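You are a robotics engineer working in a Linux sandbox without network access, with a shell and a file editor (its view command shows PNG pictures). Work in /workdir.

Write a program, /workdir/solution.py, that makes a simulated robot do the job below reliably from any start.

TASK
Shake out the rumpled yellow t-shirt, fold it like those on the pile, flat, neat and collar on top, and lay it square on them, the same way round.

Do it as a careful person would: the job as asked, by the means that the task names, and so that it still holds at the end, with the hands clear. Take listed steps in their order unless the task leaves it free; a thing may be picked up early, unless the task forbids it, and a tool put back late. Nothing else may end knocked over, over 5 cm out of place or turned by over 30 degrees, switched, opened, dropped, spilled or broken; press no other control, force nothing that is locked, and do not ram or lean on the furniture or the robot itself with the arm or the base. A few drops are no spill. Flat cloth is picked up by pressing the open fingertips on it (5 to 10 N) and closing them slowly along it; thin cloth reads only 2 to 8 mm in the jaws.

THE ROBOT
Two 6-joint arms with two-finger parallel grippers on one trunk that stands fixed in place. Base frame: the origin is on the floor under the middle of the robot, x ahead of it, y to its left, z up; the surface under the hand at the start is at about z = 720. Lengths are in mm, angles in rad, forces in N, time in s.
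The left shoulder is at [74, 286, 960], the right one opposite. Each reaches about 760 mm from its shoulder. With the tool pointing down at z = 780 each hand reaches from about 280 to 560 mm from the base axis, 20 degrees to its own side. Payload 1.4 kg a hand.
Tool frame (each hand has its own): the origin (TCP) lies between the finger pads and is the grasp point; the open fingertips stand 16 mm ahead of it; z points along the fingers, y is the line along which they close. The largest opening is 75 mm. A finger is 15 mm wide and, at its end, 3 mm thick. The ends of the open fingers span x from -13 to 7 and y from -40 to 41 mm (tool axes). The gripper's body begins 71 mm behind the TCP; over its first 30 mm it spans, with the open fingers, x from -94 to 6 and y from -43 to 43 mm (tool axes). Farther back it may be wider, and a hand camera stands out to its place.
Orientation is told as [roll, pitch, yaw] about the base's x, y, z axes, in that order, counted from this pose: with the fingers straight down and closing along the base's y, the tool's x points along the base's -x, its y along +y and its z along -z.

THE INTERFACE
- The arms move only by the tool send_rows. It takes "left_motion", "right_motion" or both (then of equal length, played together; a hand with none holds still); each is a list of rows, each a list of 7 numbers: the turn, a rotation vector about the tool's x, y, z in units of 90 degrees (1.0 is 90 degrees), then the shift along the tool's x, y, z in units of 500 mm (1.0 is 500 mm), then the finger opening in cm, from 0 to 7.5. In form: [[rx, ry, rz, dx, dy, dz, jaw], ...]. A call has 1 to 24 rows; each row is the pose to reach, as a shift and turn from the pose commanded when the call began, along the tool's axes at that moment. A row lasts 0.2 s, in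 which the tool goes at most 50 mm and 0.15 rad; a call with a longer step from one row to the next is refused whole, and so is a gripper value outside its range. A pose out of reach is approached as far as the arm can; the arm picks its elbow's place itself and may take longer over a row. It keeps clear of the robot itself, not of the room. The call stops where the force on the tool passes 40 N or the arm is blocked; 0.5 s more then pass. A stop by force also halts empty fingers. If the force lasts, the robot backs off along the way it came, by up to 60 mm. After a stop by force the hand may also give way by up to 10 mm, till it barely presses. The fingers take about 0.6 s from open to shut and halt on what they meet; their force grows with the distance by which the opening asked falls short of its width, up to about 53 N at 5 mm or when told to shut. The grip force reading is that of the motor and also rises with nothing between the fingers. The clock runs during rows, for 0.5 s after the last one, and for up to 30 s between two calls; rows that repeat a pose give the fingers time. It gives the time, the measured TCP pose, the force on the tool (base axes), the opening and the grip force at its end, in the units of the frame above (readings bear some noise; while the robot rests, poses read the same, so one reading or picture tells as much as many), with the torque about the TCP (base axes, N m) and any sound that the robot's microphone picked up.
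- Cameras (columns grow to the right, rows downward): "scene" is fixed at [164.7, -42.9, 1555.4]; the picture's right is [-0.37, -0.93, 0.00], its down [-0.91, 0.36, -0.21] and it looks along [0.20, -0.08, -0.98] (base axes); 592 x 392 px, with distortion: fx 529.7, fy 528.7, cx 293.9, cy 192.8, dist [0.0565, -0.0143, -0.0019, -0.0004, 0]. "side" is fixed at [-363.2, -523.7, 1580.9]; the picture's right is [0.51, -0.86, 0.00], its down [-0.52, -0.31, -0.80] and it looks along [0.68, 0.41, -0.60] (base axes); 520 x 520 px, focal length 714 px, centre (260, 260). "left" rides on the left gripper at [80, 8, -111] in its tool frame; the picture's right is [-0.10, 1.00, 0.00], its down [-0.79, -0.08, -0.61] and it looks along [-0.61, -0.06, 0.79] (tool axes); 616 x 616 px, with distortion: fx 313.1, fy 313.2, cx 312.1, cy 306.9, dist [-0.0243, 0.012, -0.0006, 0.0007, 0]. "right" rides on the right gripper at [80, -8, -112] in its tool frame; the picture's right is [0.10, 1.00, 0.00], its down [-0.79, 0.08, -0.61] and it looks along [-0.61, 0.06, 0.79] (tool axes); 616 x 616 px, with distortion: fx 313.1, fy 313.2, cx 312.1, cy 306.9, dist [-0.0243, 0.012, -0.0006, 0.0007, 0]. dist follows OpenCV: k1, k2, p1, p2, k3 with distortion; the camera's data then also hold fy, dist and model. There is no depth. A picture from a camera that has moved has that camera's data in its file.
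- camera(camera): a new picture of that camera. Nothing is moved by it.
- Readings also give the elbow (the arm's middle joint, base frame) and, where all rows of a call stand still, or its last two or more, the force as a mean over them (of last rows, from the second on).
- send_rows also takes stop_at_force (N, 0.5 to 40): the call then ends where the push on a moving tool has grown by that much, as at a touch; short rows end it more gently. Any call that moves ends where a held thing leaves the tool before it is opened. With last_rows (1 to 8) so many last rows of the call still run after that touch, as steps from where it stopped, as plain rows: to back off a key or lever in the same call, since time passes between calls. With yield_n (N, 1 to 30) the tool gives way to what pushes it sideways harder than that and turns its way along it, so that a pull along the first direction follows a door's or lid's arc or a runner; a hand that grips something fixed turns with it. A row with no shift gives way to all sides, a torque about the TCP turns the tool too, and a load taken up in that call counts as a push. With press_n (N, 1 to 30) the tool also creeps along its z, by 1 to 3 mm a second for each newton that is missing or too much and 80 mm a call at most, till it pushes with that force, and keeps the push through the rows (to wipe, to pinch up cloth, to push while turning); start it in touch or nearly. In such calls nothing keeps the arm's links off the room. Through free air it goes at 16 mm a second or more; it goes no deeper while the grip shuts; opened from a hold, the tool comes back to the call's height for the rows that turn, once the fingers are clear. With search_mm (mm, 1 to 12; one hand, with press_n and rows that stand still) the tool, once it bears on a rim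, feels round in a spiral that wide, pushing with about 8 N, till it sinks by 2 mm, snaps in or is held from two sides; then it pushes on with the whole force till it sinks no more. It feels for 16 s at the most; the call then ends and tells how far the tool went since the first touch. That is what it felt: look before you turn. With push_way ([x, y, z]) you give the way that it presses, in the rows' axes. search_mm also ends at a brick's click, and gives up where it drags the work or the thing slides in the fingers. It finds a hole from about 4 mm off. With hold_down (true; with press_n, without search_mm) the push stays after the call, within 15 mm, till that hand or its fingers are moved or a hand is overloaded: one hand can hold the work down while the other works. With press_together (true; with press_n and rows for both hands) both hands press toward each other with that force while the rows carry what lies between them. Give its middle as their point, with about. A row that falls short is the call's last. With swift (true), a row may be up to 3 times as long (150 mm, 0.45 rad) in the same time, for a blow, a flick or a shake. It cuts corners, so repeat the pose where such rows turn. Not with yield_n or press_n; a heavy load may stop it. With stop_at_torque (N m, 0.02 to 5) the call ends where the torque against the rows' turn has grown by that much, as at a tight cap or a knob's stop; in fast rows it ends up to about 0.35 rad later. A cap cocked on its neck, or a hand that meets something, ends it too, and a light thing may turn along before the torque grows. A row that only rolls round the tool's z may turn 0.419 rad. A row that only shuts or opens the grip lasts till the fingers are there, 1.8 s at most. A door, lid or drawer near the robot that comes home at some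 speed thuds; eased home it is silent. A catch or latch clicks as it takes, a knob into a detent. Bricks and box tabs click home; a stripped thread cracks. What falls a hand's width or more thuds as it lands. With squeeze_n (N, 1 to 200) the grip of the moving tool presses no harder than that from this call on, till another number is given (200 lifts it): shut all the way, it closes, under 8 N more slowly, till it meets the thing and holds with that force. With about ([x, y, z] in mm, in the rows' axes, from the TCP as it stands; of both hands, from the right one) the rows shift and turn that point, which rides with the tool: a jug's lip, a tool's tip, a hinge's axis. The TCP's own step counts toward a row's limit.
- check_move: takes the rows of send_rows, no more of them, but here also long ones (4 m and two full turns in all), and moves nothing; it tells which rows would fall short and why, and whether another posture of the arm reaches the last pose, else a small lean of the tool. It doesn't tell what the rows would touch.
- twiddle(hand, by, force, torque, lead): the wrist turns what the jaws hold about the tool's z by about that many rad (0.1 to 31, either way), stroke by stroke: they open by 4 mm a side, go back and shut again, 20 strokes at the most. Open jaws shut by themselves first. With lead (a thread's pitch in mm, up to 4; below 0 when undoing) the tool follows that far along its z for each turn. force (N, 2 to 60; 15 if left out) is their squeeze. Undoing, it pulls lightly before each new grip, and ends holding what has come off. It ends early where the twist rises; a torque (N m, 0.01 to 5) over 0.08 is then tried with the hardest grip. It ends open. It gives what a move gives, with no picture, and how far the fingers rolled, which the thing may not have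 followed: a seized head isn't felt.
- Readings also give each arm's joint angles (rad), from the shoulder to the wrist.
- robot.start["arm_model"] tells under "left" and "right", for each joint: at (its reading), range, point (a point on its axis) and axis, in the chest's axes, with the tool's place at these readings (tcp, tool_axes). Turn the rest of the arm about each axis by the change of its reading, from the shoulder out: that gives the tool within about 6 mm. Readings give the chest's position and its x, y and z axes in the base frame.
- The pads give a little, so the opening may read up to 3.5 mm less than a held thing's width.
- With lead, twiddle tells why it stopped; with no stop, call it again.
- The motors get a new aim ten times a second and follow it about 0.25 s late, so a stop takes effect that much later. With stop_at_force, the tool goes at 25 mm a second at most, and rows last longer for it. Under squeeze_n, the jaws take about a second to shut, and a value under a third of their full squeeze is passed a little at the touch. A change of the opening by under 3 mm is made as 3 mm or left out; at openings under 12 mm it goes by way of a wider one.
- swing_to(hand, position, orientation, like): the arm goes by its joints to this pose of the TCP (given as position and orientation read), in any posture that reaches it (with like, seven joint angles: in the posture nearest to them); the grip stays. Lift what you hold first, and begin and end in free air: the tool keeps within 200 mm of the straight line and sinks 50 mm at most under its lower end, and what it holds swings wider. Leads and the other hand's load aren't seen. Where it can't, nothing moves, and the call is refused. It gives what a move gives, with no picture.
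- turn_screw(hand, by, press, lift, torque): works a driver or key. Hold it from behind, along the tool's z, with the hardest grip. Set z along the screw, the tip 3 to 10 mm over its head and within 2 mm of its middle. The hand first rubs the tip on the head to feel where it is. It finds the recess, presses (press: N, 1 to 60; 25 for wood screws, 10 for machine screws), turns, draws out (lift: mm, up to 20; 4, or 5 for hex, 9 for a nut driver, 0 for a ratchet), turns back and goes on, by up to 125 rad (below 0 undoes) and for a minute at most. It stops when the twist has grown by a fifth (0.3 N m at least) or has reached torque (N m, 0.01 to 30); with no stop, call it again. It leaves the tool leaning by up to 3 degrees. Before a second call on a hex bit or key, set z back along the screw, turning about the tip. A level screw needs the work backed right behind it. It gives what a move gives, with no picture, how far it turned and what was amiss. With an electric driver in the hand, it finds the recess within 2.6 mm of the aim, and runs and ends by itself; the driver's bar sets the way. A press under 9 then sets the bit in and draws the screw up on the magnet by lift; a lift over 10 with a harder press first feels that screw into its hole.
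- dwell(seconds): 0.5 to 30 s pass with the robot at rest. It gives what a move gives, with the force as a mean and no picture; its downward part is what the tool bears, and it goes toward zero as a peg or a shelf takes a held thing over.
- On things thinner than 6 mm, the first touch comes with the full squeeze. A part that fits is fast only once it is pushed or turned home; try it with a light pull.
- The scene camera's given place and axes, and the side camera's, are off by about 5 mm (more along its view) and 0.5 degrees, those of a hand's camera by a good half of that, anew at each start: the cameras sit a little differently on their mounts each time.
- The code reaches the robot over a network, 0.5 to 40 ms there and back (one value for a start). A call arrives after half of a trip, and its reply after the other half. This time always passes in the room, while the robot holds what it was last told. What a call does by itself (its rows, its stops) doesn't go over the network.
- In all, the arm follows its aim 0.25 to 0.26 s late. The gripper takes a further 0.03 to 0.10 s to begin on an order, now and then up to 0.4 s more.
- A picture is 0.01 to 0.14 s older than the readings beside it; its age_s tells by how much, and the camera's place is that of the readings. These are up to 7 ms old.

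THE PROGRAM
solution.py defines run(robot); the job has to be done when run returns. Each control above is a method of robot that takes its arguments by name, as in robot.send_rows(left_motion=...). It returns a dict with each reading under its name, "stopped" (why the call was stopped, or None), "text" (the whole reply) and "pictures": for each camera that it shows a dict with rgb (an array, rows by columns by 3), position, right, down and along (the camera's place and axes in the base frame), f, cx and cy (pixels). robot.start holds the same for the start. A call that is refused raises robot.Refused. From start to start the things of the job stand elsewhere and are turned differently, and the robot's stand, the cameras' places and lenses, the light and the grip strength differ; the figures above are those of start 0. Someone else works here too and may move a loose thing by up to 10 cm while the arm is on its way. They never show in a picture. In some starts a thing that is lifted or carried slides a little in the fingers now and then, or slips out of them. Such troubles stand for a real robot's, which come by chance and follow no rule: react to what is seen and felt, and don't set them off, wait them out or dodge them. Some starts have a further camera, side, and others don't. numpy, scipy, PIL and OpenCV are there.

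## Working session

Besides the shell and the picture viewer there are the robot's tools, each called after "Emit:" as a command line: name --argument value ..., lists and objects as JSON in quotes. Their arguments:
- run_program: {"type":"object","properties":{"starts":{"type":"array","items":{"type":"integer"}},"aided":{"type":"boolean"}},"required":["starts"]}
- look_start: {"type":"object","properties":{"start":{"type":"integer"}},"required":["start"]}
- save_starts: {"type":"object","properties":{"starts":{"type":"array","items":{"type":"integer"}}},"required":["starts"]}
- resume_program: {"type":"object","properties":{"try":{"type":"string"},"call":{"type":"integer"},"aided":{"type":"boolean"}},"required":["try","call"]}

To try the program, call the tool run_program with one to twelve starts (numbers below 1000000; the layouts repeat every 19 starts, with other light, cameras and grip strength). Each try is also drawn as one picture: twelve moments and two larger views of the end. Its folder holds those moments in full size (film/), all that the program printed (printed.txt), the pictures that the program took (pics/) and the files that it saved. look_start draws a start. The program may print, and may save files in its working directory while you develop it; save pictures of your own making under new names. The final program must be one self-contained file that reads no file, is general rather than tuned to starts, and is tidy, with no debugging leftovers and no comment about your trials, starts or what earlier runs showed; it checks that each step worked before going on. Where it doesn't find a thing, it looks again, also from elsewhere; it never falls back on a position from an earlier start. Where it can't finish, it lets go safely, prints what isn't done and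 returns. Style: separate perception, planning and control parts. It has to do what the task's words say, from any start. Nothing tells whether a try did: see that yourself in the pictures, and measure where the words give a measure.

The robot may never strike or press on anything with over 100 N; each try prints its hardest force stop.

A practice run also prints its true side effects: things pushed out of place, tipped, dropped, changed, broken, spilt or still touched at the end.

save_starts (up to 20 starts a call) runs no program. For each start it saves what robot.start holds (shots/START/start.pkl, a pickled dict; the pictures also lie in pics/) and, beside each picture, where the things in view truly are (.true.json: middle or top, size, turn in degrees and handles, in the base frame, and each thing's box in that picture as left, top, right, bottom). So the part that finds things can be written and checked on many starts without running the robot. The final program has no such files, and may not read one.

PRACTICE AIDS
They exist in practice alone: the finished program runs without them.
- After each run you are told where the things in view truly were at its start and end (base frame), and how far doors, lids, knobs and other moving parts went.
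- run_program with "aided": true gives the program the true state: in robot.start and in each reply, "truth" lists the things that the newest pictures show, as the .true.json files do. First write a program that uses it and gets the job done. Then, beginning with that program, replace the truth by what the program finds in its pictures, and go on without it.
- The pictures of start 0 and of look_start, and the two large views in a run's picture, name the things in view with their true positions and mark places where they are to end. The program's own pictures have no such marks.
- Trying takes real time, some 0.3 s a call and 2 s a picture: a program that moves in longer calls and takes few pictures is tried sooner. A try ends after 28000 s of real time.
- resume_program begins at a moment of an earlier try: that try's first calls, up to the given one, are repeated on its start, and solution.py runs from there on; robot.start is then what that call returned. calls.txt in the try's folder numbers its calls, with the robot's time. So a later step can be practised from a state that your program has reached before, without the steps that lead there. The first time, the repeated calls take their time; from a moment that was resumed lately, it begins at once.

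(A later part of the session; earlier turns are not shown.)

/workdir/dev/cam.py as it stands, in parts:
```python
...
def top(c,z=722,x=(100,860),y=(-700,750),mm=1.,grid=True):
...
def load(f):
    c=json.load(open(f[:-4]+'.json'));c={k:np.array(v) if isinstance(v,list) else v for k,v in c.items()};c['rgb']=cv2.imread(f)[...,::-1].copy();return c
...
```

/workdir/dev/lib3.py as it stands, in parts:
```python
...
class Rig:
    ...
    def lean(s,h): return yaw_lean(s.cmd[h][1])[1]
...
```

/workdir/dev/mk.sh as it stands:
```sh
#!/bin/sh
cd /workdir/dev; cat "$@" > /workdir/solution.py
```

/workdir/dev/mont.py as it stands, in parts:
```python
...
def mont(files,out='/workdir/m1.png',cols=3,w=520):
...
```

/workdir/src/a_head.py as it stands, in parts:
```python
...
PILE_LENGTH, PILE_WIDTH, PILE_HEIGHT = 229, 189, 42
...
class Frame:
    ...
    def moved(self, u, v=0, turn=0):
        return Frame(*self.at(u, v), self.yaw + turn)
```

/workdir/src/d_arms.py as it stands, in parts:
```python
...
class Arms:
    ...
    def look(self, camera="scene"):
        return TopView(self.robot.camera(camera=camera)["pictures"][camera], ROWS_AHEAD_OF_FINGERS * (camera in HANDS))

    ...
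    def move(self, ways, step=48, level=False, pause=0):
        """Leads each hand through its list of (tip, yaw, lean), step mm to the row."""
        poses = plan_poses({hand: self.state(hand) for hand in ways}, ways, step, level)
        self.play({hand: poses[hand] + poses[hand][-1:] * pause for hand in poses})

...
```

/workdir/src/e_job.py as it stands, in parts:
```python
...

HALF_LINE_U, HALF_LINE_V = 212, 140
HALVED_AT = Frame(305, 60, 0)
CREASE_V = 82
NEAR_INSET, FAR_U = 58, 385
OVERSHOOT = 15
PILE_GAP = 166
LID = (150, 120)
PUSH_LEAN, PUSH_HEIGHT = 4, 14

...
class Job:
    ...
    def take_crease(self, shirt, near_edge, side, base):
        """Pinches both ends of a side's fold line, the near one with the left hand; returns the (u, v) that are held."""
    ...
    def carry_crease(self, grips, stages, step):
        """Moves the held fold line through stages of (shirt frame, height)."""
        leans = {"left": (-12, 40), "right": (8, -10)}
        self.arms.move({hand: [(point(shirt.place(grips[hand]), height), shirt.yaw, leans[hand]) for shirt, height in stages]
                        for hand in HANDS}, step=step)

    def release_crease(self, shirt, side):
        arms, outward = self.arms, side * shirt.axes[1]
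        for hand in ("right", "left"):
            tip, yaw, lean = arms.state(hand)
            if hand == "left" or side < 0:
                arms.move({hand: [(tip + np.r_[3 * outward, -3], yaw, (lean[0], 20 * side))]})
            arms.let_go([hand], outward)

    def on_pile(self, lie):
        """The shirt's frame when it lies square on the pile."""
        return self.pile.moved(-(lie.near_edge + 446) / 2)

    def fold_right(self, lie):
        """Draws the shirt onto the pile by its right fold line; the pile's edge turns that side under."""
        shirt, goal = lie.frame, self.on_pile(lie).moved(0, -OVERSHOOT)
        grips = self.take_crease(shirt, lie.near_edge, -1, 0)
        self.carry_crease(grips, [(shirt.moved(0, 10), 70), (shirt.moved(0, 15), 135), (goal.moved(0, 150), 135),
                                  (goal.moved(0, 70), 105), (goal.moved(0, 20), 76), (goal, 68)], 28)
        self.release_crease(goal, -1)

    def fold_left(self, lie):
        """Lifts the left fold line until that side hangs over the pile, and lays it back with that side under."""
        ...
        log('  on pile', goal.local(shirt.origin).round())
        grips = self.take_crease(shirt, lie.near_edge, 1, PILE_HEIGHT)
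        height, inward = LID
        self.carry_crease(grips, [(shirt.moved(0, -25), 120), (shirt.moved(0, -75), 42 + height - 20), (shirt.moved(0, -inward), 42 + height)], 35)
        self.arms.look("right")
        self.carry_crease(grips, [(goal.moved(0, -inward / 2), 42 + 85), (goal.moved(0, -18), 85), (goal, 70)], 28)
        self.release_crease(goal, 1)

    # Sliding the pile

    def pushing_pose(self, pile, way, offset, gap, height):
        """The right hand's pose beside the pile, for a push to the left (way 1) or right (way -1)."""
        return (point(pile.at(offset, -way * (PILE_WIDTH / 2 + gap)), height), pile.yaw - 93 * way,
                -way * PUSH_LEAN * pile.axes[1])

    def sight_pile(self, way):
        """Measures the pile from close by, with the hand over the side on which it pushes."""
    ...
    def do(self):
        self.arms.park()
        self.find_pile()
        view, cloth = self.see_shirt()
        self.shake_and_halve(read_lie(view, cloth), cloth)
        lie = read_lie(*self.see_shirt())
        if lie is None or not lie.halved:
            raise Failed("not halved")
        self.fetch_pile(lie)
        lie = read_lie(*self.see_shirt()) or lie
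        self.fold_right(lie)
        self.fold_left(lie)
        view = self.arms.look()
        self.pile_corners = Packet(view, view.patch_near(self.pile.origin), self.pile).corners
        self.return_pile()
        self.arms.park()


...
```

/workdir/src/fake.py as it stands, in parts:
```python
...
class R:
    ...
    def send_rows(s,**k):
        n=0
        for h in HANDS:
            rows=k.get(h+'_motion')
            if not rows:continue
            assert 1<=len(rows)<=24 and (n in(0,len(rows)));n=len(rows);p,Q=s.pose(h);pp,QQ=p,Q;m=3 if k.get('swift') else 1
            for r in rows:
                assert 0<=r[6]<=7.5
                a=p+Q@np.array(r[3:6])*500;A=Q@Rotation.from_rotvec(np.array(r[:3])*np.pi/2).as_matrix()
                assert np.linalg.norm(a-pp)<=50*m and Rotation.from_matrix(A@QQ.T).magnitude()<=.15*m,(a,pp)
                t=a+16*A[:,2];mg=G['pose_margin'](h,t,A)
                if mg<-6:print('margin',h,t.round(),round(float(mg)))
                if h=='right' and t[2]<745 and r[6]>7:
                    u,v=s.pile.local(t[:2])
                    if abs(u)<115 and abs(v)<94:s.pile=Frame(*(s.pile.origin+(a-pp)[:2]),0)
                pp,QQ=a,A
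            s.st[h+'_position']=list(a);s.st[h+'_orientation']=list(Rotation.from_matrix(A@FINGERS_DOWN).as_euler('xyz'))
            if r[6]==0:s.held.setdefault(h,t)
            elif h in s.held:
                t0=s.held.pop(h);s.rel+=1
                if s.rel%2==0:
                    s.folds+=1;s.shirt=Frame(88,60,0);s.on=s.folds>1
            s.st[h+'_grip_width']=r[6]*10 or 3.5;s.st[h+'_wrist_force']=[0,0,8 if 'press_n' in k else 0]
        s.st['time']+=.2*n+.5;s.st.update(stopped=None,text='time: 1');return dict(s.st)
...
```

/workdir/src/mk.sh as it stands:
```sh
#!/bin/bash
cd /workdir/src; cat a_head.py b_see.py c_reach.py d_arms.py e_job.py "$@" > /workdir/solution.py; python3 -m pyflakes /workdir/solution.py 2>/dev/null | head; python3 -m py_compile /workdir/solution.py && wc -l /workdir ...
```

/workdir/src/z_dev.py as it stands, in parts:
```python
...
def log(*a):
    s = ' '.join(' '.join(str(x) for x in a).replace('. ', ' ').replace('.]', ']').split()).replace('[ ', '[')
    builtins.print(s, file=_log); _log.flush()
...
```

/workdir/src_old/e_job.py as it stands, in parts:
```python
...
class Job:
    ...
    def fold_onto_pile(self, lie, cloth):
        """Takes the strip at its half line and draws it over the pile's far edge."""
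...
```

View /workdir/m1.png

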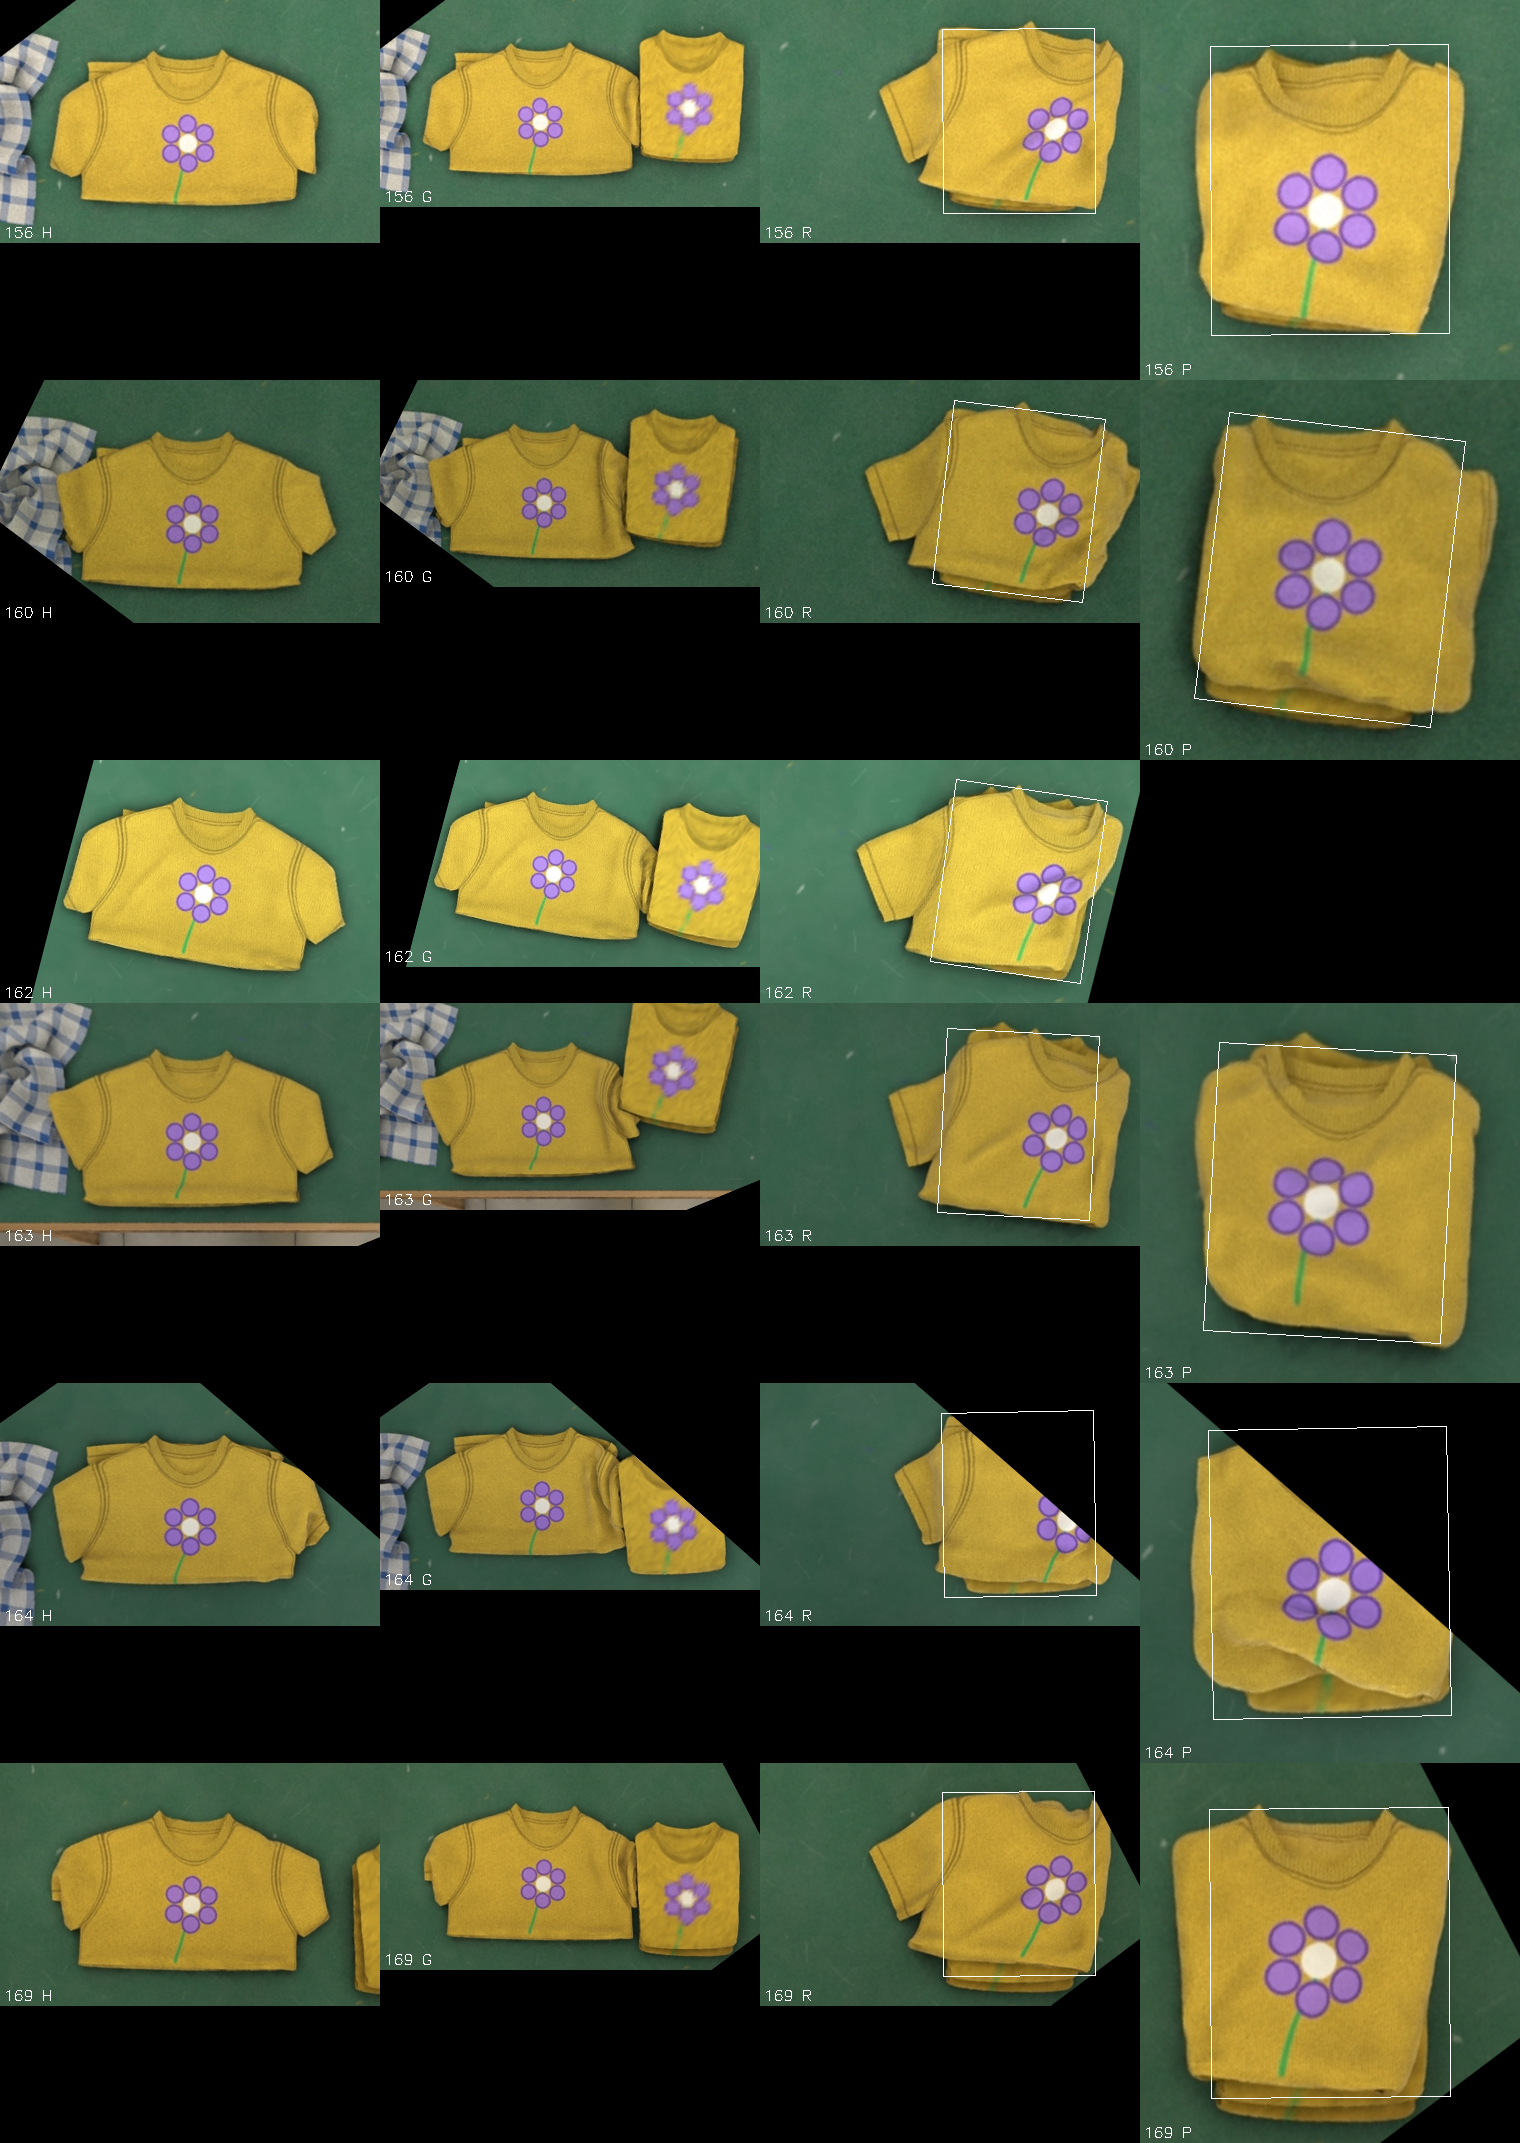

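```bash
cd /workdir; for s in 156 169 162; do echo == $s; sed -n '/> .* fold_right/,/> .* return_pile/p' runs/020_start$s/log.txt | grep -v "PIC.*right" | sed -E 's/ F\[[^]]*\]//g; s/t=[0-9]+ //' | cut -c1-200; grep -B3 "> .* fold_right" runs/020_start$s/log.txt | grep PIC | cut -c1-260;  grep -B8 "> .* fold_right" runs/020_start$s/log.txt | grep fit_pile | tail -1; done; ls runs/020_start156/film
```

```text
== 156
> 34 fold_right Lie1 F(75,76,-1.1) e215 m0.011 fl[309 -4] real 489
[37] press |l [348 -15 725] y-1 l[-0 -0] d[2 -3 -3] w51.5 0
[39] rose |l [346 -15 734] y-1 l[-0 -0] d[0 -4 -2] w6.8 21
[43] press |r [459 -14 725] y-1 l[-1 0] d[1 0 -3] w52.0 0
[45] rose |r [458 -13 733] y-1 l[-1 0] d[0 0 -2] w7.0 18
[46] mv |l [367 -299 794] y0 l[-12 40] d[6 -1 6] w6.3 19 |r [472 -294 792] y0 l[8 -10] d[-0 4 4] w6.9 18
> 52 fold_left Lie1 F(75,76,-1.1) e215 m0.011 fl[309 -4] real 968
PIC 53 scene fold_left [[419,-211,767],797,[[535,-102,746],[482,-254,767],[451,-171,763],[475,-31,722]],[521,-266,766]] [[425,-203,751],-92] [[425,-207,730],-94]
on pile [11 -38]
[56] press |l [373 -160 773] y0 l[-23 -0] d[2 -2 3] w52.1 0
[58] rose |l [373 -162 783] y0 l[-23 -0] d[2 -4 -2] w3.9 8
[62] press |r [484 -158 767] y0 l[8 -0] d[1 -1 -3] w51.9 0
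[64] rose |r [481 -159 774] y0 l[8 -0] d[-2 -2 -2] w2.9 54
[65] mv |l [373 -279 912] y0 l[-14 42] d[2 -1 0] w3.9 7 |r [484 -279 911] y0 l[0 -10] d[1 -2 -1] w2.9 54
[67] mv |l [363 -122 788] y0 l[-12 40] d[3 -3 -2] w3.9 7 |r [470 -123 794] y0 l[8 -10] d[-1 -4 4] w2.9 54
PIC 73 scene start [[411,-206,776],804,[[444,-110,762],[482,-248,766],[451,-171,763],[466,-196,781]],[517,-204,772]] [[425,-203,751],-92] [[425,-207,730],-94]
= packet [-114 -104] [108 106] fl [-15 6] sides [[104.0, -85.0], [106.0, -102.0], [104.0, -104.0]]
> 73 return_pile real 1385
PIC 34 scene see_shirt [[391,63,727],754,[[499,211,722],[448,-76,724],[395,-102,721],[401,222,721]],[507,63,725]] [[425,-203,751],-92] [[425,-207,730],-94]
= fit_pile F(417,-201,0.3) m0.021 s0.42
== 169
> 29 fold_right Lie1 F(76,73,-1.4) e209 m0.000 fl[310 -4] real 769
[32] press |l [332 -17 725] y-1 l[-0 -0] d[2 -1 -3] w52.3 0
[34] rose |l [330 -15 734] y-1 l[-0 -0] d[-1 0 -2] w5.5 10
[39] press |r [457 -19 725] y-1 l[0 0] d[-1 -0 -3] w51.9 0
[41] rose |r [456 -17 727] y-1 l[0 0] d[-3 1 -2] w5.1 58
[42] mv |l [313 -294 796] y0 l[-12 40] d[2 0 8] w5.5 10 |r [438 -291 791] y0 l[8 -10] d[-1 2 3] w5.1 58
> 48 fold_left Lie1 F(76,73,-1.4) e209 m0.000 fl[310 -4] real 1296
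PIC 49 scene fold_left [[392,-202,766],792,[[490,-97,736],[451,-239,768],[437,-162,763],[458,-27,724]],[500,-262,756]] [[384,-202,751],-90] [[380,-208,730],-92]
on pile [11 -36]
[52] press |l [323 -150 771] y0 l[-10 -0] d[2 1 1] w52.3 0
[54] rose |l [323 -153 784] y0 l[-10 -0] d[2 -2 -2] w2.7 58
[58] press |r [450 -153 767] y0 l[8 0] d[1 -3 -3] w51.9 0
[60] rose |r [445 -152 773] y0 l[8 0] d[-4 -1 -2] w2.7 58
[61] mv |l [324 -266 906] y0 l[-12 40] d[2 5 -6] w2.7 58 |r [447 -271 912] y0 l[4 -10] d[-3 -1 -0] w2.7 58
[63] mv |l [315 -116 788] y0 l[-12 40] d[6 -1 -2] w2.7 58 |r [436 -121 793] y0 l[8 -10] d[-2 -7 3] w2.7 58
PIC 69 scene start [[383,-192,776],802,[[383,-119,764],[451,-237,769],[437,-162,763],[454,-167,763]],[499,-201,760]] [[384,-202,751],-90] [[380,-208,730],-92]
= packet [-133 -94] [113 125] fl [-7 15] sides [[116.0, -75.0], [121.0, -90.0], [125.0, -94.0]]
> 69 return_pile real 1953
PIC 29 scene see_shirt [[398,57,728],756,[[485,219,722],[446,-88,734],[414,-97,721],[416,250,721]],[522,49,722]] [[384,-202,751],-90] [[380,-208,730],-92]
= fit_pile F(381,-197,0.4) m0.015 s0.40
== 162
> 34 fold_right Lie1 F(92,94,-9.1) e207 m0.008 fl[310 -3] real 407
[38] press |l [342 -30 725] y-9 l[-0 -0] d[1 -1 -3] w51.7 0
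[40] rose |l [340 -30 728] y-9 l[-0 -0] d[-2 -1 -2] w6.1 19
[45] press |r [459 -43 725] y-9 l[4 1] d[-0 5 -3] w52.1 0
[47] rose |r [454 -42 727] y-9 l[4 1] d[-5 6 -2] w6.5 16
[48] mv |l [319 -315 808] y-8 l[-12 40] d[6 -3 20] w4.6 60 |r [432 -321 788] y-8 l[8 -10] d[0 8 0] w6.5 16
> 54 fold_left Lie1 F(92,94,-9.1) e207 m0.008 fl[310 -3] real 952
PIC 55 scene fold_left [[395,-219,766],805,[[500,-156,729],[457,-264,768],[485,-201,763],[447,-44,721]],[487,-279,763]] [[401,-238,751],-99] [[395,-257,730],-102]
on pile [7 -29]
[58] press |l [339 -159 781] y-8 l[-18 3] d[-4 5 11] w51.7 0
[60] rose |l [342 -162 782] y-8 l[-18 3] d[-1 2 -2] w0.0 43
[64] press |l [347 -158 774] y-8 l[-20 3] d[-2 8 4] w51.7 0
[66] rose |l [348 -163 779] y-8 l[-20 3] d[-1 2 -2] w0.0 37
[71] press |l [352 -158 762] y-8 l[-21 3] d[-4 9 -8] w51.3 0
[73] rose |l [353 -163 767] y-8 l[-21 3] d[-4 4 -2] w0.0 44
FAILED fold_left the left hand could not pinch the cloth
PRINT Not done: the left hand could not pinch the cloth
PIC 77 scene end [[397,-216,763],799,[[497,-158,722],[461,-268,766],[484,-204,763],[445,-45,721]],[498,-257,763]] [[403,-248,751],-95] [[396,-261,730],-100]
PIC 78 side end [[397,-216,763],799,[[497,-158,722],[461,-268,766],[484,-204,763],[445,-45,721]],[498,-257,763]] [[403,-248,751],-95] [[396,-261,730],-100]
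PIC 34 scene see_shirt [[401,35,728],748,[[521,155,722],[439,-96,722],[391,-122,721],[435,191,721]],[524,22,722]] [[404,-225,751],-101] [[397,-242,730],-104]
= fit_pile F(388,-225,-8.3) m0.037 s0.44
00_0s.png
01_15s.png
02_28s.png
03_42s.png
04_59s.png
05_70s.png
06_89s.png
07_100s.png
08_112s.png
09_135s.png
10_142s.png
11_153s.png
```

```bash
cd /workdir; for s in 156 164; do echo == $s; sed -n '/> .* fetch_pile/,/> .* see_shirt/p;/> .* return_pile/,$p' runs/020_start$s/log.txt | grep -E "push|fit_pile|PIC.*right|slide" | sed -E 's/ F\[[^]]*\]//g; s/t=[0-9]+ //; s/(PIC [0-9]+) right slide_pile (\[\[[^ ]*\]\] )?\[\[([0-9]+,-?[0-9]+),751/\1 [\3/' | cut -c1-120 | paste -sd' ' | sed 's/PIC/\nPIC/g'; done
cd src; python3 - <<'E'
j=open('e_job.py').read()
a=j.index('    def fold_right'); b=j.index('    # Sliding the pile')
j=j[:a]+'''    def fold_onto_pile(self, lie):
        """Lifts the shirt by its left fold line, trails the right side onto the pile and lays the rest back over it."""
        shirt, goal = lie.frame, self.on_pile(lie)
        grips = self.take_crease(shirt, lie.near_edge, 1, 0)

        def over_pile(stages):
            return [(goal.moved(0, v - CREASE_V), PILE_HEIGHT + height) for v, height in stages]

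        self.carry_crease(grips, [(shirt.moved(0, -40), 120), (shirt.moved(0, -130), 270), (shirt.moved(0, -170), LIFT)]
                          + over_pile(TRAIL), 35)
        self.arms.look(); self.arms.look("right")
        self.carry_crease(grips, over_pile(LAY_BACK), 25)
        self.release_crease(goal, 1)

'''+j[b:]
j=j.replace("        self.fold_right(lie)\n        self.fold_left(lie)\n","        self.fold_onto_pile(lie)\n")
j=j.replace("OVERSHOOT = 15\n","LIFT = 310\nTRAIL = [(20, 225), (-100, 200), (-97, 168)]\n").replace("LID = (150, 120)\n","LAY_BACK = [(-55, 147), (-5, 102), (32, 52), (64, 26)]\n").replace("HALF_LINE_U, HALF_LINE_V = 212, 140","HALF_LINE_U, HALF_LINE_V = 206, 140").replace("PILE_GAP = 166","PILE_GAP = 150")
j=j.replace('''leans = {"left": (-12, 40), "right": (8, -10)}''','''leans = {"left": (-12, 42), "right": (8, -4)}''')
j=j.replace('''            if hand == "left" or side < 0:
                arms.move({hand: [(tip + np.r_[3 * outward, -3], yaw, (lean[0], 20 * side))]})
''','')
open('e_job.py','w').write(j)
E
cat > v1.py <<'E'

def setup(robot):
    import os
    s = int(os.getcwd().split('_start')[-1])
    globals().update(VARS.get(s, {})); log('V', s, VARS.get(s))
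VARS = {165: dict(), 166: dict(), 167: dict(TRAIL=[(20, 225), (-120, 190), (-105, 165)]), 168: dict(TRAIL=[(20, 225), (-120, 190), (-105, 165)]), 171: dict(TRAIL=[(40, 250), (-70, 230), (-100, 170)]), 172: dict(NEAR_INSET=48)}
E
./mk.sh z_dev.py v1.py; sed -i 's/s.on=s.folds>1/s.on=s.folds>1/' fake.py; python3 fake.py "((190,-64,-2),(371,-488,0))"
```

```text
== 156
> 20 slide_pile F(400,-196,0.0) real 444 
PIC 22 [421,-438],-89] [[419,-435,730],-91] = fit_pile F(416,-434,4.7) m0.012 s0.43 [24] push |r [408 -419 735] y-93 l[-0 -4] d[2 -9 1] w75.0 0 
PIC 27 [421,-324],-92] [[421,-329,730],-93] = fit_pile F(413,-320,0.4) m0.019 s0.45 [29] push |r [413 -298 734] y-93 l[-0 -4] d[3 -7 -0] w75.0 0 
PIC 32 [425,-203],-92] [[425,-207,730],-94] = fit_pile F(417,-201,0.3) m0.021 s0.42 > 73 slide_pile F(416,-434,4.7) real 1385 
PIC 75 [425,-203],-92] [[425,-207,730],-94] = fit_pile F(419,-200,1.8) m0.038 s0.41 [77] push |r [415 -216 738] y98 l[-0 4] d[2 7 4] w75.0 0 
PIC 80 [439,-310],-80] [[440,-296,730],-79] = fit_pile F(428,-317,9.5) m0.030 s0.39 [82] push |r [438 -330 738] y98 l[-0 4] d[4 8 4] w75.0 0 
PIC 85 [461,-429],-75] [[463,-410,730],-74] = fit_pile F(449,-437,18.6) m0.039 s0.35
== 164
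> 20 slide_pile F(400,-177,0.0) real 553 
PIC 22 [371,-438],-89] [[369,-435,730],-91] = fit_pile F(379,-434,-0.6) m0.026 s0.43 [24] push |r [387 -406 732] y-93 l[-0 -4] d[3 -6 -2] w75.0 0 
PIC 27 [374,-308],-85] [[374,-307,730],-87] = fit_pile F(386,-299,2.9) m0.014 s0.37 [29] push |r [384 -277 734] y-93 l[-0 -4] d[1 -6 -0] w75.0 0 
PIC 32 [373,-179],-87] [[373,-179,730],-87] = fit_pile F(383,-170,1.0) m0.014 s0.35 > 74 slide_pile F(379,-434,-0.6) real 1714 
PIC 76 [373,-179],-86] [[373,-179,730],-87] = fit_pile F(375,-172,9.3) m0.075 s0.40 [78] push |r [397 -199 736] y92 l[0 4] d[5 10 2] w75.0 0 
PIC 81 [398,-294],-82] [[396,-285,730],-83] = fit_pile F(391,-305,5.7) m0.027 s0.41 [83] push |r [405 -329 735] y92 l[0 4] d[6 11 1] w75.0 0 
PIC 86 [418,-431],-76] [[416,-414,730],-78] = fit_pile F(405,-442,7.9) m0.035 s0.37
774 /workdir/solution.py
F(356,-499,0.0) 102.70000000000002
```

Emit:
run_program --starts '[165,166,167,168,171,172]' --aided true

```text
start 165: the program crashed; ended at 81 s after 45 calls; force stops 0; side effects: tee pile was pushed out of place; paint tee is still touched; picture: runs/021_start165/film.png
truly, at the start (base frame, mm): yellow t-shirt middle [415.0, 63.0, 722.0], its own corners (two of the hem, then the upper outer ends) [[182.0, 227.0, 722.0], [186.0, -106.0, 722.0], [533.0, -188.0, 723.0], [527.0, 317.0, 723.0]], the middle of its top edge [618.0, 65.0, 722.0], 100% lying open; folded yellow t-shirt middle [371.0, -338.0, 751.0], turned -89.0 degrees; folded yellow t-shirt middle [369.0, -335.0, 730.0], turned -91.0 degrees; checked tea towel middle [364.0, 510.0, 733.0], its own corners [[203.0, 404.0, 721.0], [487.0, 363.0, 721.0], [517.0, 616.0, 721.0], [240.0, 629.0, 721.0]], 48% lying open
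truly, at the end (base frame, mm): yellow t-shirt middle [392.0, 82.0, 728.0], its own corners (two of the hem, then the upper outer ends) [[476.0, 236.0, 722.0], [439.0, -37.0, 724.0], [396.0, -79.0, 722.0], [393.0, 239.0, 721.0]], the middle of its top edge [511.0, 88.0, 722.0], 48% lying open; folded yellow t-shirt middle [401.0, -189.0, 751.0], turned -96.0 degrees; folded yellow t-shirt middle [395.0, -195.0, 730.0], turned -96.0 degrees; checked tea towel middle [364.0, 510.0, 733.0], its own corners [[203.0, 404.0, 721.0], [487.0, 363.0, 721.0], [517.0, 616.0, 721.0], [240.0, 629.0, 721.0]], 48% lying open
 in fold_onto_pile
    grips = self.take_crease(shirt, lie.near_edge, 1, 0)
  File "solution.py", line 589, in take_crease
    arms.pinch("right", shirt.at(FAR_U, side * CREASE_V), shirt.yaw, (8, 0), opening=52, height=base + 8)
    ~~~~~~~~~~^^^^^^^^^^^^^^^^^^^^^^^^^^^^^^^^^^^^^^^^^^^^^^^^^^^^^^^^^^^^^^^^^^^^^^^^^^^^^^^^^^^^^^^^^^^
  File "solution.py", line 466, in pinch
    self.move({hand: [(point(place, height), yaw, lean)]}, step=25, level=True)
    ~~~~~~~~~^^^^^^^^^^^^^^^^^^^^^^^^^^^^^^^^^^^^^^^^^^^^^^^^^^^^^^^^^^^^^^^^^^
  File "solution.py", line 730, in g
    r = f(s, *a, **k); fn(s, r, *a, **k); return r
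  File "solution.py", line 730, in g
    r = f(s, *a, **k); fn(s, r, *a, **k); return r
  File "solution.py", line 427, in move
    self.play({hand: poses[hand] + poses[hand][-1:] * pause for hand in poses})
    ~~~~~~~~~^^^^^^^^^^^^^^^^^^^^^^^^^^^^^^^^^^^^^^^^^^^^^^^^^^^^^^^^^^^^^^^^^^
  File "solution.py", line 422, in play
    raise Failed(f"the {lagging[0]} hand did not get to its place")
<run_path>.Failed: the right hand did not get to its place

During handling of the above exception, another exception occurred:

Traceback (most recent call last):
  File "solution.py", line 764, in run
    try: _run(_Robot(robot))
         ~~~~^^^^^^^^^^^^^^^
  File "solution.py", line 692, in run
    job.arms.withdraw()
    ~~~~~~~~~~~~~~~~~^^
  File "solution.py", line 496, in withdraw
    self.park([hand])
    ~~~~~~~~~^^^^^^^^
  File "solution.py", line 487, in park
    self.move({hand: self.shifted(hand, [0, 0, max(0, 840 - self.state(hand)[0][2])]) + [parked(hand)] for hand in away})
    ~~~~~~~~~^^^^^^^^^^^^^^^^^^^^^^^^^^^^^^^^^^^^^^^^^^^^^^^^^^^^^^^^^^^^^^^^^^^^^^^^^^^^^^^^^^^^^^^^^^^^^^^^^^^^^^^^^^^^
  File "solution.py", line 730, in g
    r = f(s, *a, **k); fn(s, r, *a, **k); return r
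  File "solution.py", line 730, in g
    r = f(s, *a, **k); fn(s, r, *a, **k); return r
  File "solution.py", line 427, in move
    self.play({hand: poses[hand] + poses[hand][-1:] * pause for hand in poses})
    ~~~~~~~~~^^^^^^^^^^^^^^^^^^^^^^^^^^^^^^^^^^^^^^^^^^^^^^^^^^^^^^^^^^^^^^^^^^
  File "solution.py", line 422, in play
    raise Failed(f"the {lagging[0]} hand did not get to its place")
<run_path>.Failed: the right hand did not get to its place

start 166: the program ran to its end; ended at 105 s after 76 calls; force stops 0; side effects: tee pile was pushed out of place; picture: runs/021_start166/film.png
truly, at the start (base frame, mm): yellow t-shirt middle [394.0, -85.0, 722.0], its own corners (two of the hem, then the upper outer ends) [[168.0, 88.0, 722.0], [157.0, -244.0, 722.0], [501.0, -341.0, 723.0], [516.0, 163.0, 723.0]], the middle of its top edge [597.0, -92.0, 722.0], 100% lying open; folded yellow t-shirt middle [371.0, -488.0, 751.0], turned -89.0 degrees; folded yellow t-shirt middle [369.0, -485.0, 730.0], turned -91.0 degrees; checked tea towel middle [364.0, 360.0, 733.0], its own corners [[203.0, 254.0, 721.0], [487.0, 213.0, 721.0], [517.0, 466.0, 721.0], [240.0, 479.0, 721.0]], 48% lying open
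truly, at the end (base frame, mm): yellow t-shirt middle [390.0, 72.0, 728.0], its own corners (two of the hem, then the upper outer ends) [[455.0, 202.0, 722.0], [467.0, -60.0, 722.0], [403.0, -78.0, 724.0], [441.0, 235.0, 724.0]], the middle of its top edge [513.0, 80.0, 722.0], 48% lying open; checked tea towel middle [364.0, 360.0, 733.0], its own corners [[203.0, 254.0, 721.0], [486.0, 213.0, 721.0], [517.0, 466.0, 721.0], [240.0, 479.0, 721.0]], 48% lying open; folded yellow t-shirt middle [389.0, -190.0, 751.0], turned -92.0 degrees; folded yellow t-shirt middle [386.0, -192.0, 730.0], turned -92.0 degrees
Not done: the right hand could not pinch the cloth

start 167: the program ran to its end; ended at 130 s after 95 calls; force stops 0; side effects: tee pile was pushed out of place; tee pile was pushed out of place; picture: runs/021_start167/film.png
truly, at the start (base frame, mm): yellow t-shirt middle [397.0, 70.0, 722.0], its own corners (two of the hem, then the upper outer ends) [[159.0, 228.0, 722.0], [172.0, -105.0, 722.0], [521.0, -178.0, 723.0], [502.0, 327.0, 723.0]], the middle of its top edge [600.0, 78.0, 722.0], 100% lying open; folded yellow t-shirt middle [371.0, -338.0, 751.0], turned -89.0 degrees; folded yellow t-shirt middle [369.0, -335.0, 730.0], turned -91.0 degrees; checked tea towel middle [364.0, 510.0, 733.0], its own corners [[203.0, 404.0, 721.0], [487.0, 363.0, 721.0], [517.0, 616.0, 721.0], [240.0, 629.0, 721.0]], 48% lying open
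truly, at the end (base frame, mm): yellow t-shirt middle [346.0, -399.0, 768.0], its own corners (two of the hem, then the upper outer ends) [[352.0, -410.0, 769.0], [442.0, -415.0, 757.0], [446.0, -403.0, 721.0], [323.0, -426.0, 770.0]], the middle of its top edge [419.0, -429.0, 764.0], 23% lying open; folded yellow t-shirt middle [316.0, -373.0, 744.0], turned -98.0 degrees; checked tea towel middle [364.0, 510.0, 733.0], its own corners [[203.0, 404.0, 721.0], [487.0, 363.0, 721.0], [517.0, 616.0, 721.0], [240.0, 629.0, 721.0]], 48% lying open; folded yellow t-shirt middle [349.0, -243.0, 730.0], turned -99.0 degrees
Not done: the right hand did not get to its place

start 168: the program ran to its end; ended at 78 s after 50 calls; force stops 0; side effects: tee pile was pushed out of place; picture: runs/021_start168/film.png
truly, at the start (base frame, mm): yellow t-shirt middle [546.0, 68.0, 722.0], its own corners (two of the hem, then the upper outer ends) [[301.0, 214.0, 722.0], [330.0, -118.0, 722.0], [682.0, -173.0, 723.0], [639.0, 330.0, 723.0]], the middle of its top edge [748.0, 86.0, 722.0], 100% lying open; folded yellow t-shirt middle [471.0, -338.0, 751.0], turned -89.0 degrees; folded yellow t-shirt middle [469.0, -335.0, 730.0], turned -91.0 degrees
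truly, at the end (base frame, mm): yellow t-shirt middle [390.0, 74.0, 729.0], its own corners (two of the hem, then the upper outer ends) [[454.0, 225.0, 722.0], [463.0, -70.0, 731.0], [407.0, -82.0, 721.0], [400.0, 236.0, 721.0]], the middle of its top edge [518.0, 80.0, 722.0], 49% lying open; checked tea towel middle [464.0, 510.0, 733.0], its own corners [[303.0, 404.0, 721.0], [587.0, 363.0, 721.0], [617.0, 616.0, 721.0], [340.0, 629.0, 721.0]], 48% lying open; folded yellow t-shirt middle [431.0, -183.0, 751.0], turned -89.0 degrees; folded yellow t-shirt middle [429.0, -185.0, 730.0], turned -91.0 degrees
Not done: the right hand did not get to its place

start 171: the program ran to its end; ended at 85 s after 53 calls; force stops 0; side effects: tee pile was pushed out of place; picture: runs/021_start171/film.png
truly, at the start (base frame, mm): yellow t-shirt middle [422.0, -74.0, 722.0], its own corners (two of the hem, then the upper outer ends) [[198.0, 102.0, 722.0], [183.0, -230.0, 722.0], [525.0, -332.0, 723.0], [548.0, 172.0, 723.0]], the middle of its top edge [625.0, -84.0, 722.0], 100% lying open; folded yellow t-shirt middle [371.0, -488.0, 751.0], turned -89.0 degrees; folded yellow t-shirt middle [369.0, -485.0, 730.0], turned -91.0 degrees; checked tea towel middle [364.0, 360.0, 733.0], its own corners [[203.0, 254.0, 721.0], [487.0, 213.0, 721.0], [517.0, 466.0, 721.0], [240.0, 479.0, 721.0]], 48% lying open
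truly, at the end (base frame, mm): yellow t-shirt middle [381.0, 86.0, 729.0], its own corners (two of the hem, then the upper outer ends) [[458.0, 238.0, 726.0], [443.0, -1.0, 721.0], [389.0, -72.0, 721.0], [425.0, 251.0, 726.0]], the middle of its top edge [496.0, 91.0, 723.0], 46% lying open; checked tea towel middle [364.0, 360.0, 733.0], its own corners [[203.0, 254.0, 721.0], [474.0, 209.0, 721.0], [518.0, 466.0, 721.0], [240.0, 479.0, 721.0]], 48% lying open; folded yellow t-shirt middle [400.0, -185.0, 751.0], turned -91.0 degrees; folded yellow t-shirt middle [397.0, -187.0, 730.0], turned -91.0 degrees
Not done: the right hand did not get to its place

start 172: the program ran to its end; ended at 138 s after 94 calls; force stops 0; side effects: tee pile was pushed out of place; tee pile was pushed out of place; picture: runs/021_start172/film.png
truly, at the start (base frame, mm): yellow t-shirt middle [421.0, 15.0, 722.0], its own corners (two of the hem, then the upper outer ends) [[183.0, 172.0, 722.0], [197.0, -161.0, 722.0], [546.0, -232.0, 722.0], [525.0, 272.0, 723.0]], the middle of its top edge [624.0, 23.0, 722.0], 100% lying open; folded yellow t-shirt middle [371.0, -388.0, 751.0], turned -89.0 degrees; folded yellow t-shirt middle [369.0, -385.0, 730.0], turned -91.0 degrees; checked tea towel middle [364.0, 460.0, 733.0], its own corners [[203.0, 354.0, 721.0], [487.0, 313.0, 721.0], [517.0, 566.0, 721.0], [240.0, 579.0, 721.0]], 48% lying open
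truly, at the end (base frame, mm): yellow t-shirt middle [325.0, -436.0, 767.0], its own corners (two of the hem, then the upper outer ends) [[383.0, -410.0, 760.0], [418.0, -461.0, 752.0], [394.0, -400.0, 756.0], [337.0, -453.0, 752.0]], the middle of its top edge [385.0, -427.0, 757.0], 26% lying open; folded yellow t-shirt middle [342.0, -425.0, 741.0], turned -83.0 degrees; checked tea towel middle [364.0, 460.0, 733.0], its own corners [[203.0, 354.0, 721.0], [487.0, 313.0, 721.0], [517.0, 566.0, 721.0], [240.0, 579.0, 721.0]], 48% lying open; folded yellow t-shirt middle [343.0, -249.0, 730.0], turned -84.0 degrees
```

```bash
cd /workdir; for s in 165 166 167 172; do echo == $s; sed -n '/> .* fold_onto/,/> .* return_pile/p' runs/021_start$s/log.txt | grep -E "^\[|^!|FAILED|packet" | sed -E 's/ F\[[^]]*\]//g; s/t=[0-9]+ //' | cut -c1-170 | head -14; done; for s in 167 172; do sed -n '/> .* return_pile/,$p' runs/021_start$s/log.txt | grep -E "push" | cut -c1-120; done; cd dev; python3 - <<'E'
from cam import *; from mont import mont
import glob
fs=[]
for s in (167,172):
    a=sorted(glob.glob(f'/workdir/runs/021_start{s}/pics/*.png')); sc=[f for f in a if 'scene' in f]
    i=[k for k,f in enumerate(a) if 'scene' in f and k+1<len(a) and 'right' in a[k+1] and int(a[k+1].split('/')[-1][:3])==int(f.split('/')[-1][:3])+1][-1]
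    fs+=[a[i],a[i+1],top(load(a[i+2]),z=780,y=(-360,0),x=(220,580),mm=1,grid=False)]
mont(fs,cols=3,w=420)
E
```

```text
== 165
[37] press |l [353 152 724] y-1 l[-0 -0] d[2 1 -4] w51.5 0
[39] rose |l [349 150 734] y-1 l[-0 -0] d[-2 -1 -2] w5.4 10
! 42 right : row 2 (row 2: the arm would meet the other arm; short by 20.0 mm and 0.017 rad)
FAILED fold_onto_pile the right hand did not get to its place
== 166
[43] press |l [343 142 724] y1 l[-0 -0] d[-0 -0 -4] w51.6 0
[45] rose |l [340 141 736] y1 l[-0 -0] d[-3 -1 -2] w5.1 52
! 48 right : row 2 (row 2: the arm would meet the other arm; short by 20.0 mm and 0.017 rad)
! 49 right : row 1 (row 1: the arm would meet the robot's body; short by 0.0 mm and 0.0 rad)
! 50 right : row 1 (row 1: the arm would meet the robot's body; short by 0.0 mm and 0.0 rad)
! 51 right : row 1 (row 1: the arm would meet the robot's body; short by 0.0 mm and 0.0 rad)
[51] press |r [468 147 759] y-0 l[-37 -1] d[0 0 0] w51.6 0
[53] rose |r [464 140 765] y-0 l[-37 -1] d[-3 -7 -2] w0.0 37
! 56 right : row 2 (row 2: the arm would meet the other arm; short by 15.0 mm and 0.017 rad)
! 57 right : row 1 (row 1: the arm would meet the robot's body; short by 0.0 mm and 0.0 rad)
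! 58 right : row 1 (row 1: the arm would meet the robot's body; short by 0.0 mm and 0.0 rad)
! 59 right : row 1 (row 1: the arm would meet the robot's body; short by 0.0 mm and 0.0 rad)
[59] press |r [463 142 757] y1 l[-36 -0] d[0 0 0] w51.6 0
[61] rose |r [458 136 761] y1 l[-36 -0] d[-4 -6 -2] w0.0 37
== 167
[37] press |l [349 148 723] y1 l[-0 -0] d[1 0 -5] w51.8 0
[39] rose |l [347 147 735] y1 l[-0 -0] d[-0 -1 -2] w5.9 39
! 42 right : row 2 (row 2: the arm would meet the other arm; short by 12.0 mm and 0.017 rad)
! 43 right : row 1 (row 1: the arm would meet the robot's body; short by 0.0 mm and 0.0 rad)
! 44 right : row 1 (row 1: the arm would meet the robot's body; short by 0.0 mm and 0.0 rad)
! 45 right : row 1 (row 1: the arm would meet the robot's body; short by 0.0 mm and 0.0 rad)
[45] press |r [463 153 745] y2 l[-38 -2] d[0 0 0] w51.5 0
[47] rose |r [460 148 750] y2 l[-38 -2] d[-3 -4 -2] w1.7 50
[48] mv |l [345 -290 930] y0 l[-12 42] d[5 -0 3] w5.6 38 |r [485 -288 929] y0 l[2 -4] d[29 -1 2] w1.7 50
[51] mv |l [340 -124 792] y0 l[-12 42] d[1 -3 4] w5.6 38 |r [453 -124 796] y0 l[8 -4] d[-2 -6 8] w1.7 50
= packet [-146 -75] [112 115] fl [13 13] sides [[108.0, -65.0], [115.0, -75.0], [109.0, -54.0]]
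== 172
[37] press |l [332 148 723] y-0 l[-0 -0] d[1 -0 -5] w52.2 0
[39] rose |l [333 148 735] y-0 l[-0 -0] d[2 -0 -2] w6.1 16
! 42 right : row 2 (row 2: the arm would meet the other arm; short by 7.0 mm and 0.0 rad)
! 43 right : row 1 (row 1: the arm would meet the robot's body; short by 0.0 mm and 0.0 rad)
! 44 right : row 1 (row 1: the arm would meet the robot's body; short by 0.0 mm and 0.0 rad)
! 45 right : row 1 (row 1: the arm would meet the robot's body; short by 0.0 mm and 0.0 rad)
[45] press |r [470 145 737] y-1 l[-39 0] d[0 0 0] w51.9 0
[47] rose |r [467 142 747] y-1 l[-39 0] d[-2 -3 -2] w4.1 55
[48] mv |l [329 -282 932] y0 l[-12 42] d[10 0 2] w4.9 55 |r [456 -282 938] y0 l[0 -4] d[-2 2 8] w4.1 55
[51] mv |l [328 -124 792] y0 l[-12 42] d[10 -3 4] w4.9 55 |r [449 -123 797] y0 l[8 -4] d[-8 -0 9] w4.1 55
= packet [-124 -106] [118 91] fl [1 9] sides [[82.0, -101.0], [91.0, -104.0], [87.0, -106.0]]
[60] t=95 push |r [426 -169 754] y94 l[-0 4] d[12 8 20] F[3 3 3] w75.0 0
[67] t=102 push |r [384 -261 745] y94 l[-0 4] d[1 2 11] F[1 2 0] w75.0 0
[76] t=110 push |r [400 -262 745] y91 l[0 4] d[4 1 11] F[3 2 0] w75.0 0
[85] t=118 push |r [401 -260 745] y92 l[0 4] d[4 3 11] F[2 3 0] w75.0 0
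[60] t=104 push |r [397 -176 741] y100 l[-0 4] d[3 6 7] F[1 2 -1] w74.8 0
[67] t=110 push |r [397 -205 741] y100 l[-0 4] d[4 5 7] F[0 2 1] w74.8 0
[74] t=118 push |r [378 -282 741] y100 l[-0 4] d[-0 1 7] F[2 2 -1] w74.8 0
[81] t=127 push |r [454 -302 742] y12 l[4 1] d[9 5 8] F[4 1 1] w74.8 0
[88] t=134 push |r [456 -315 740] y5 l[4 0] d[4 2 6] F[-2 2 0] w74.8 0
```

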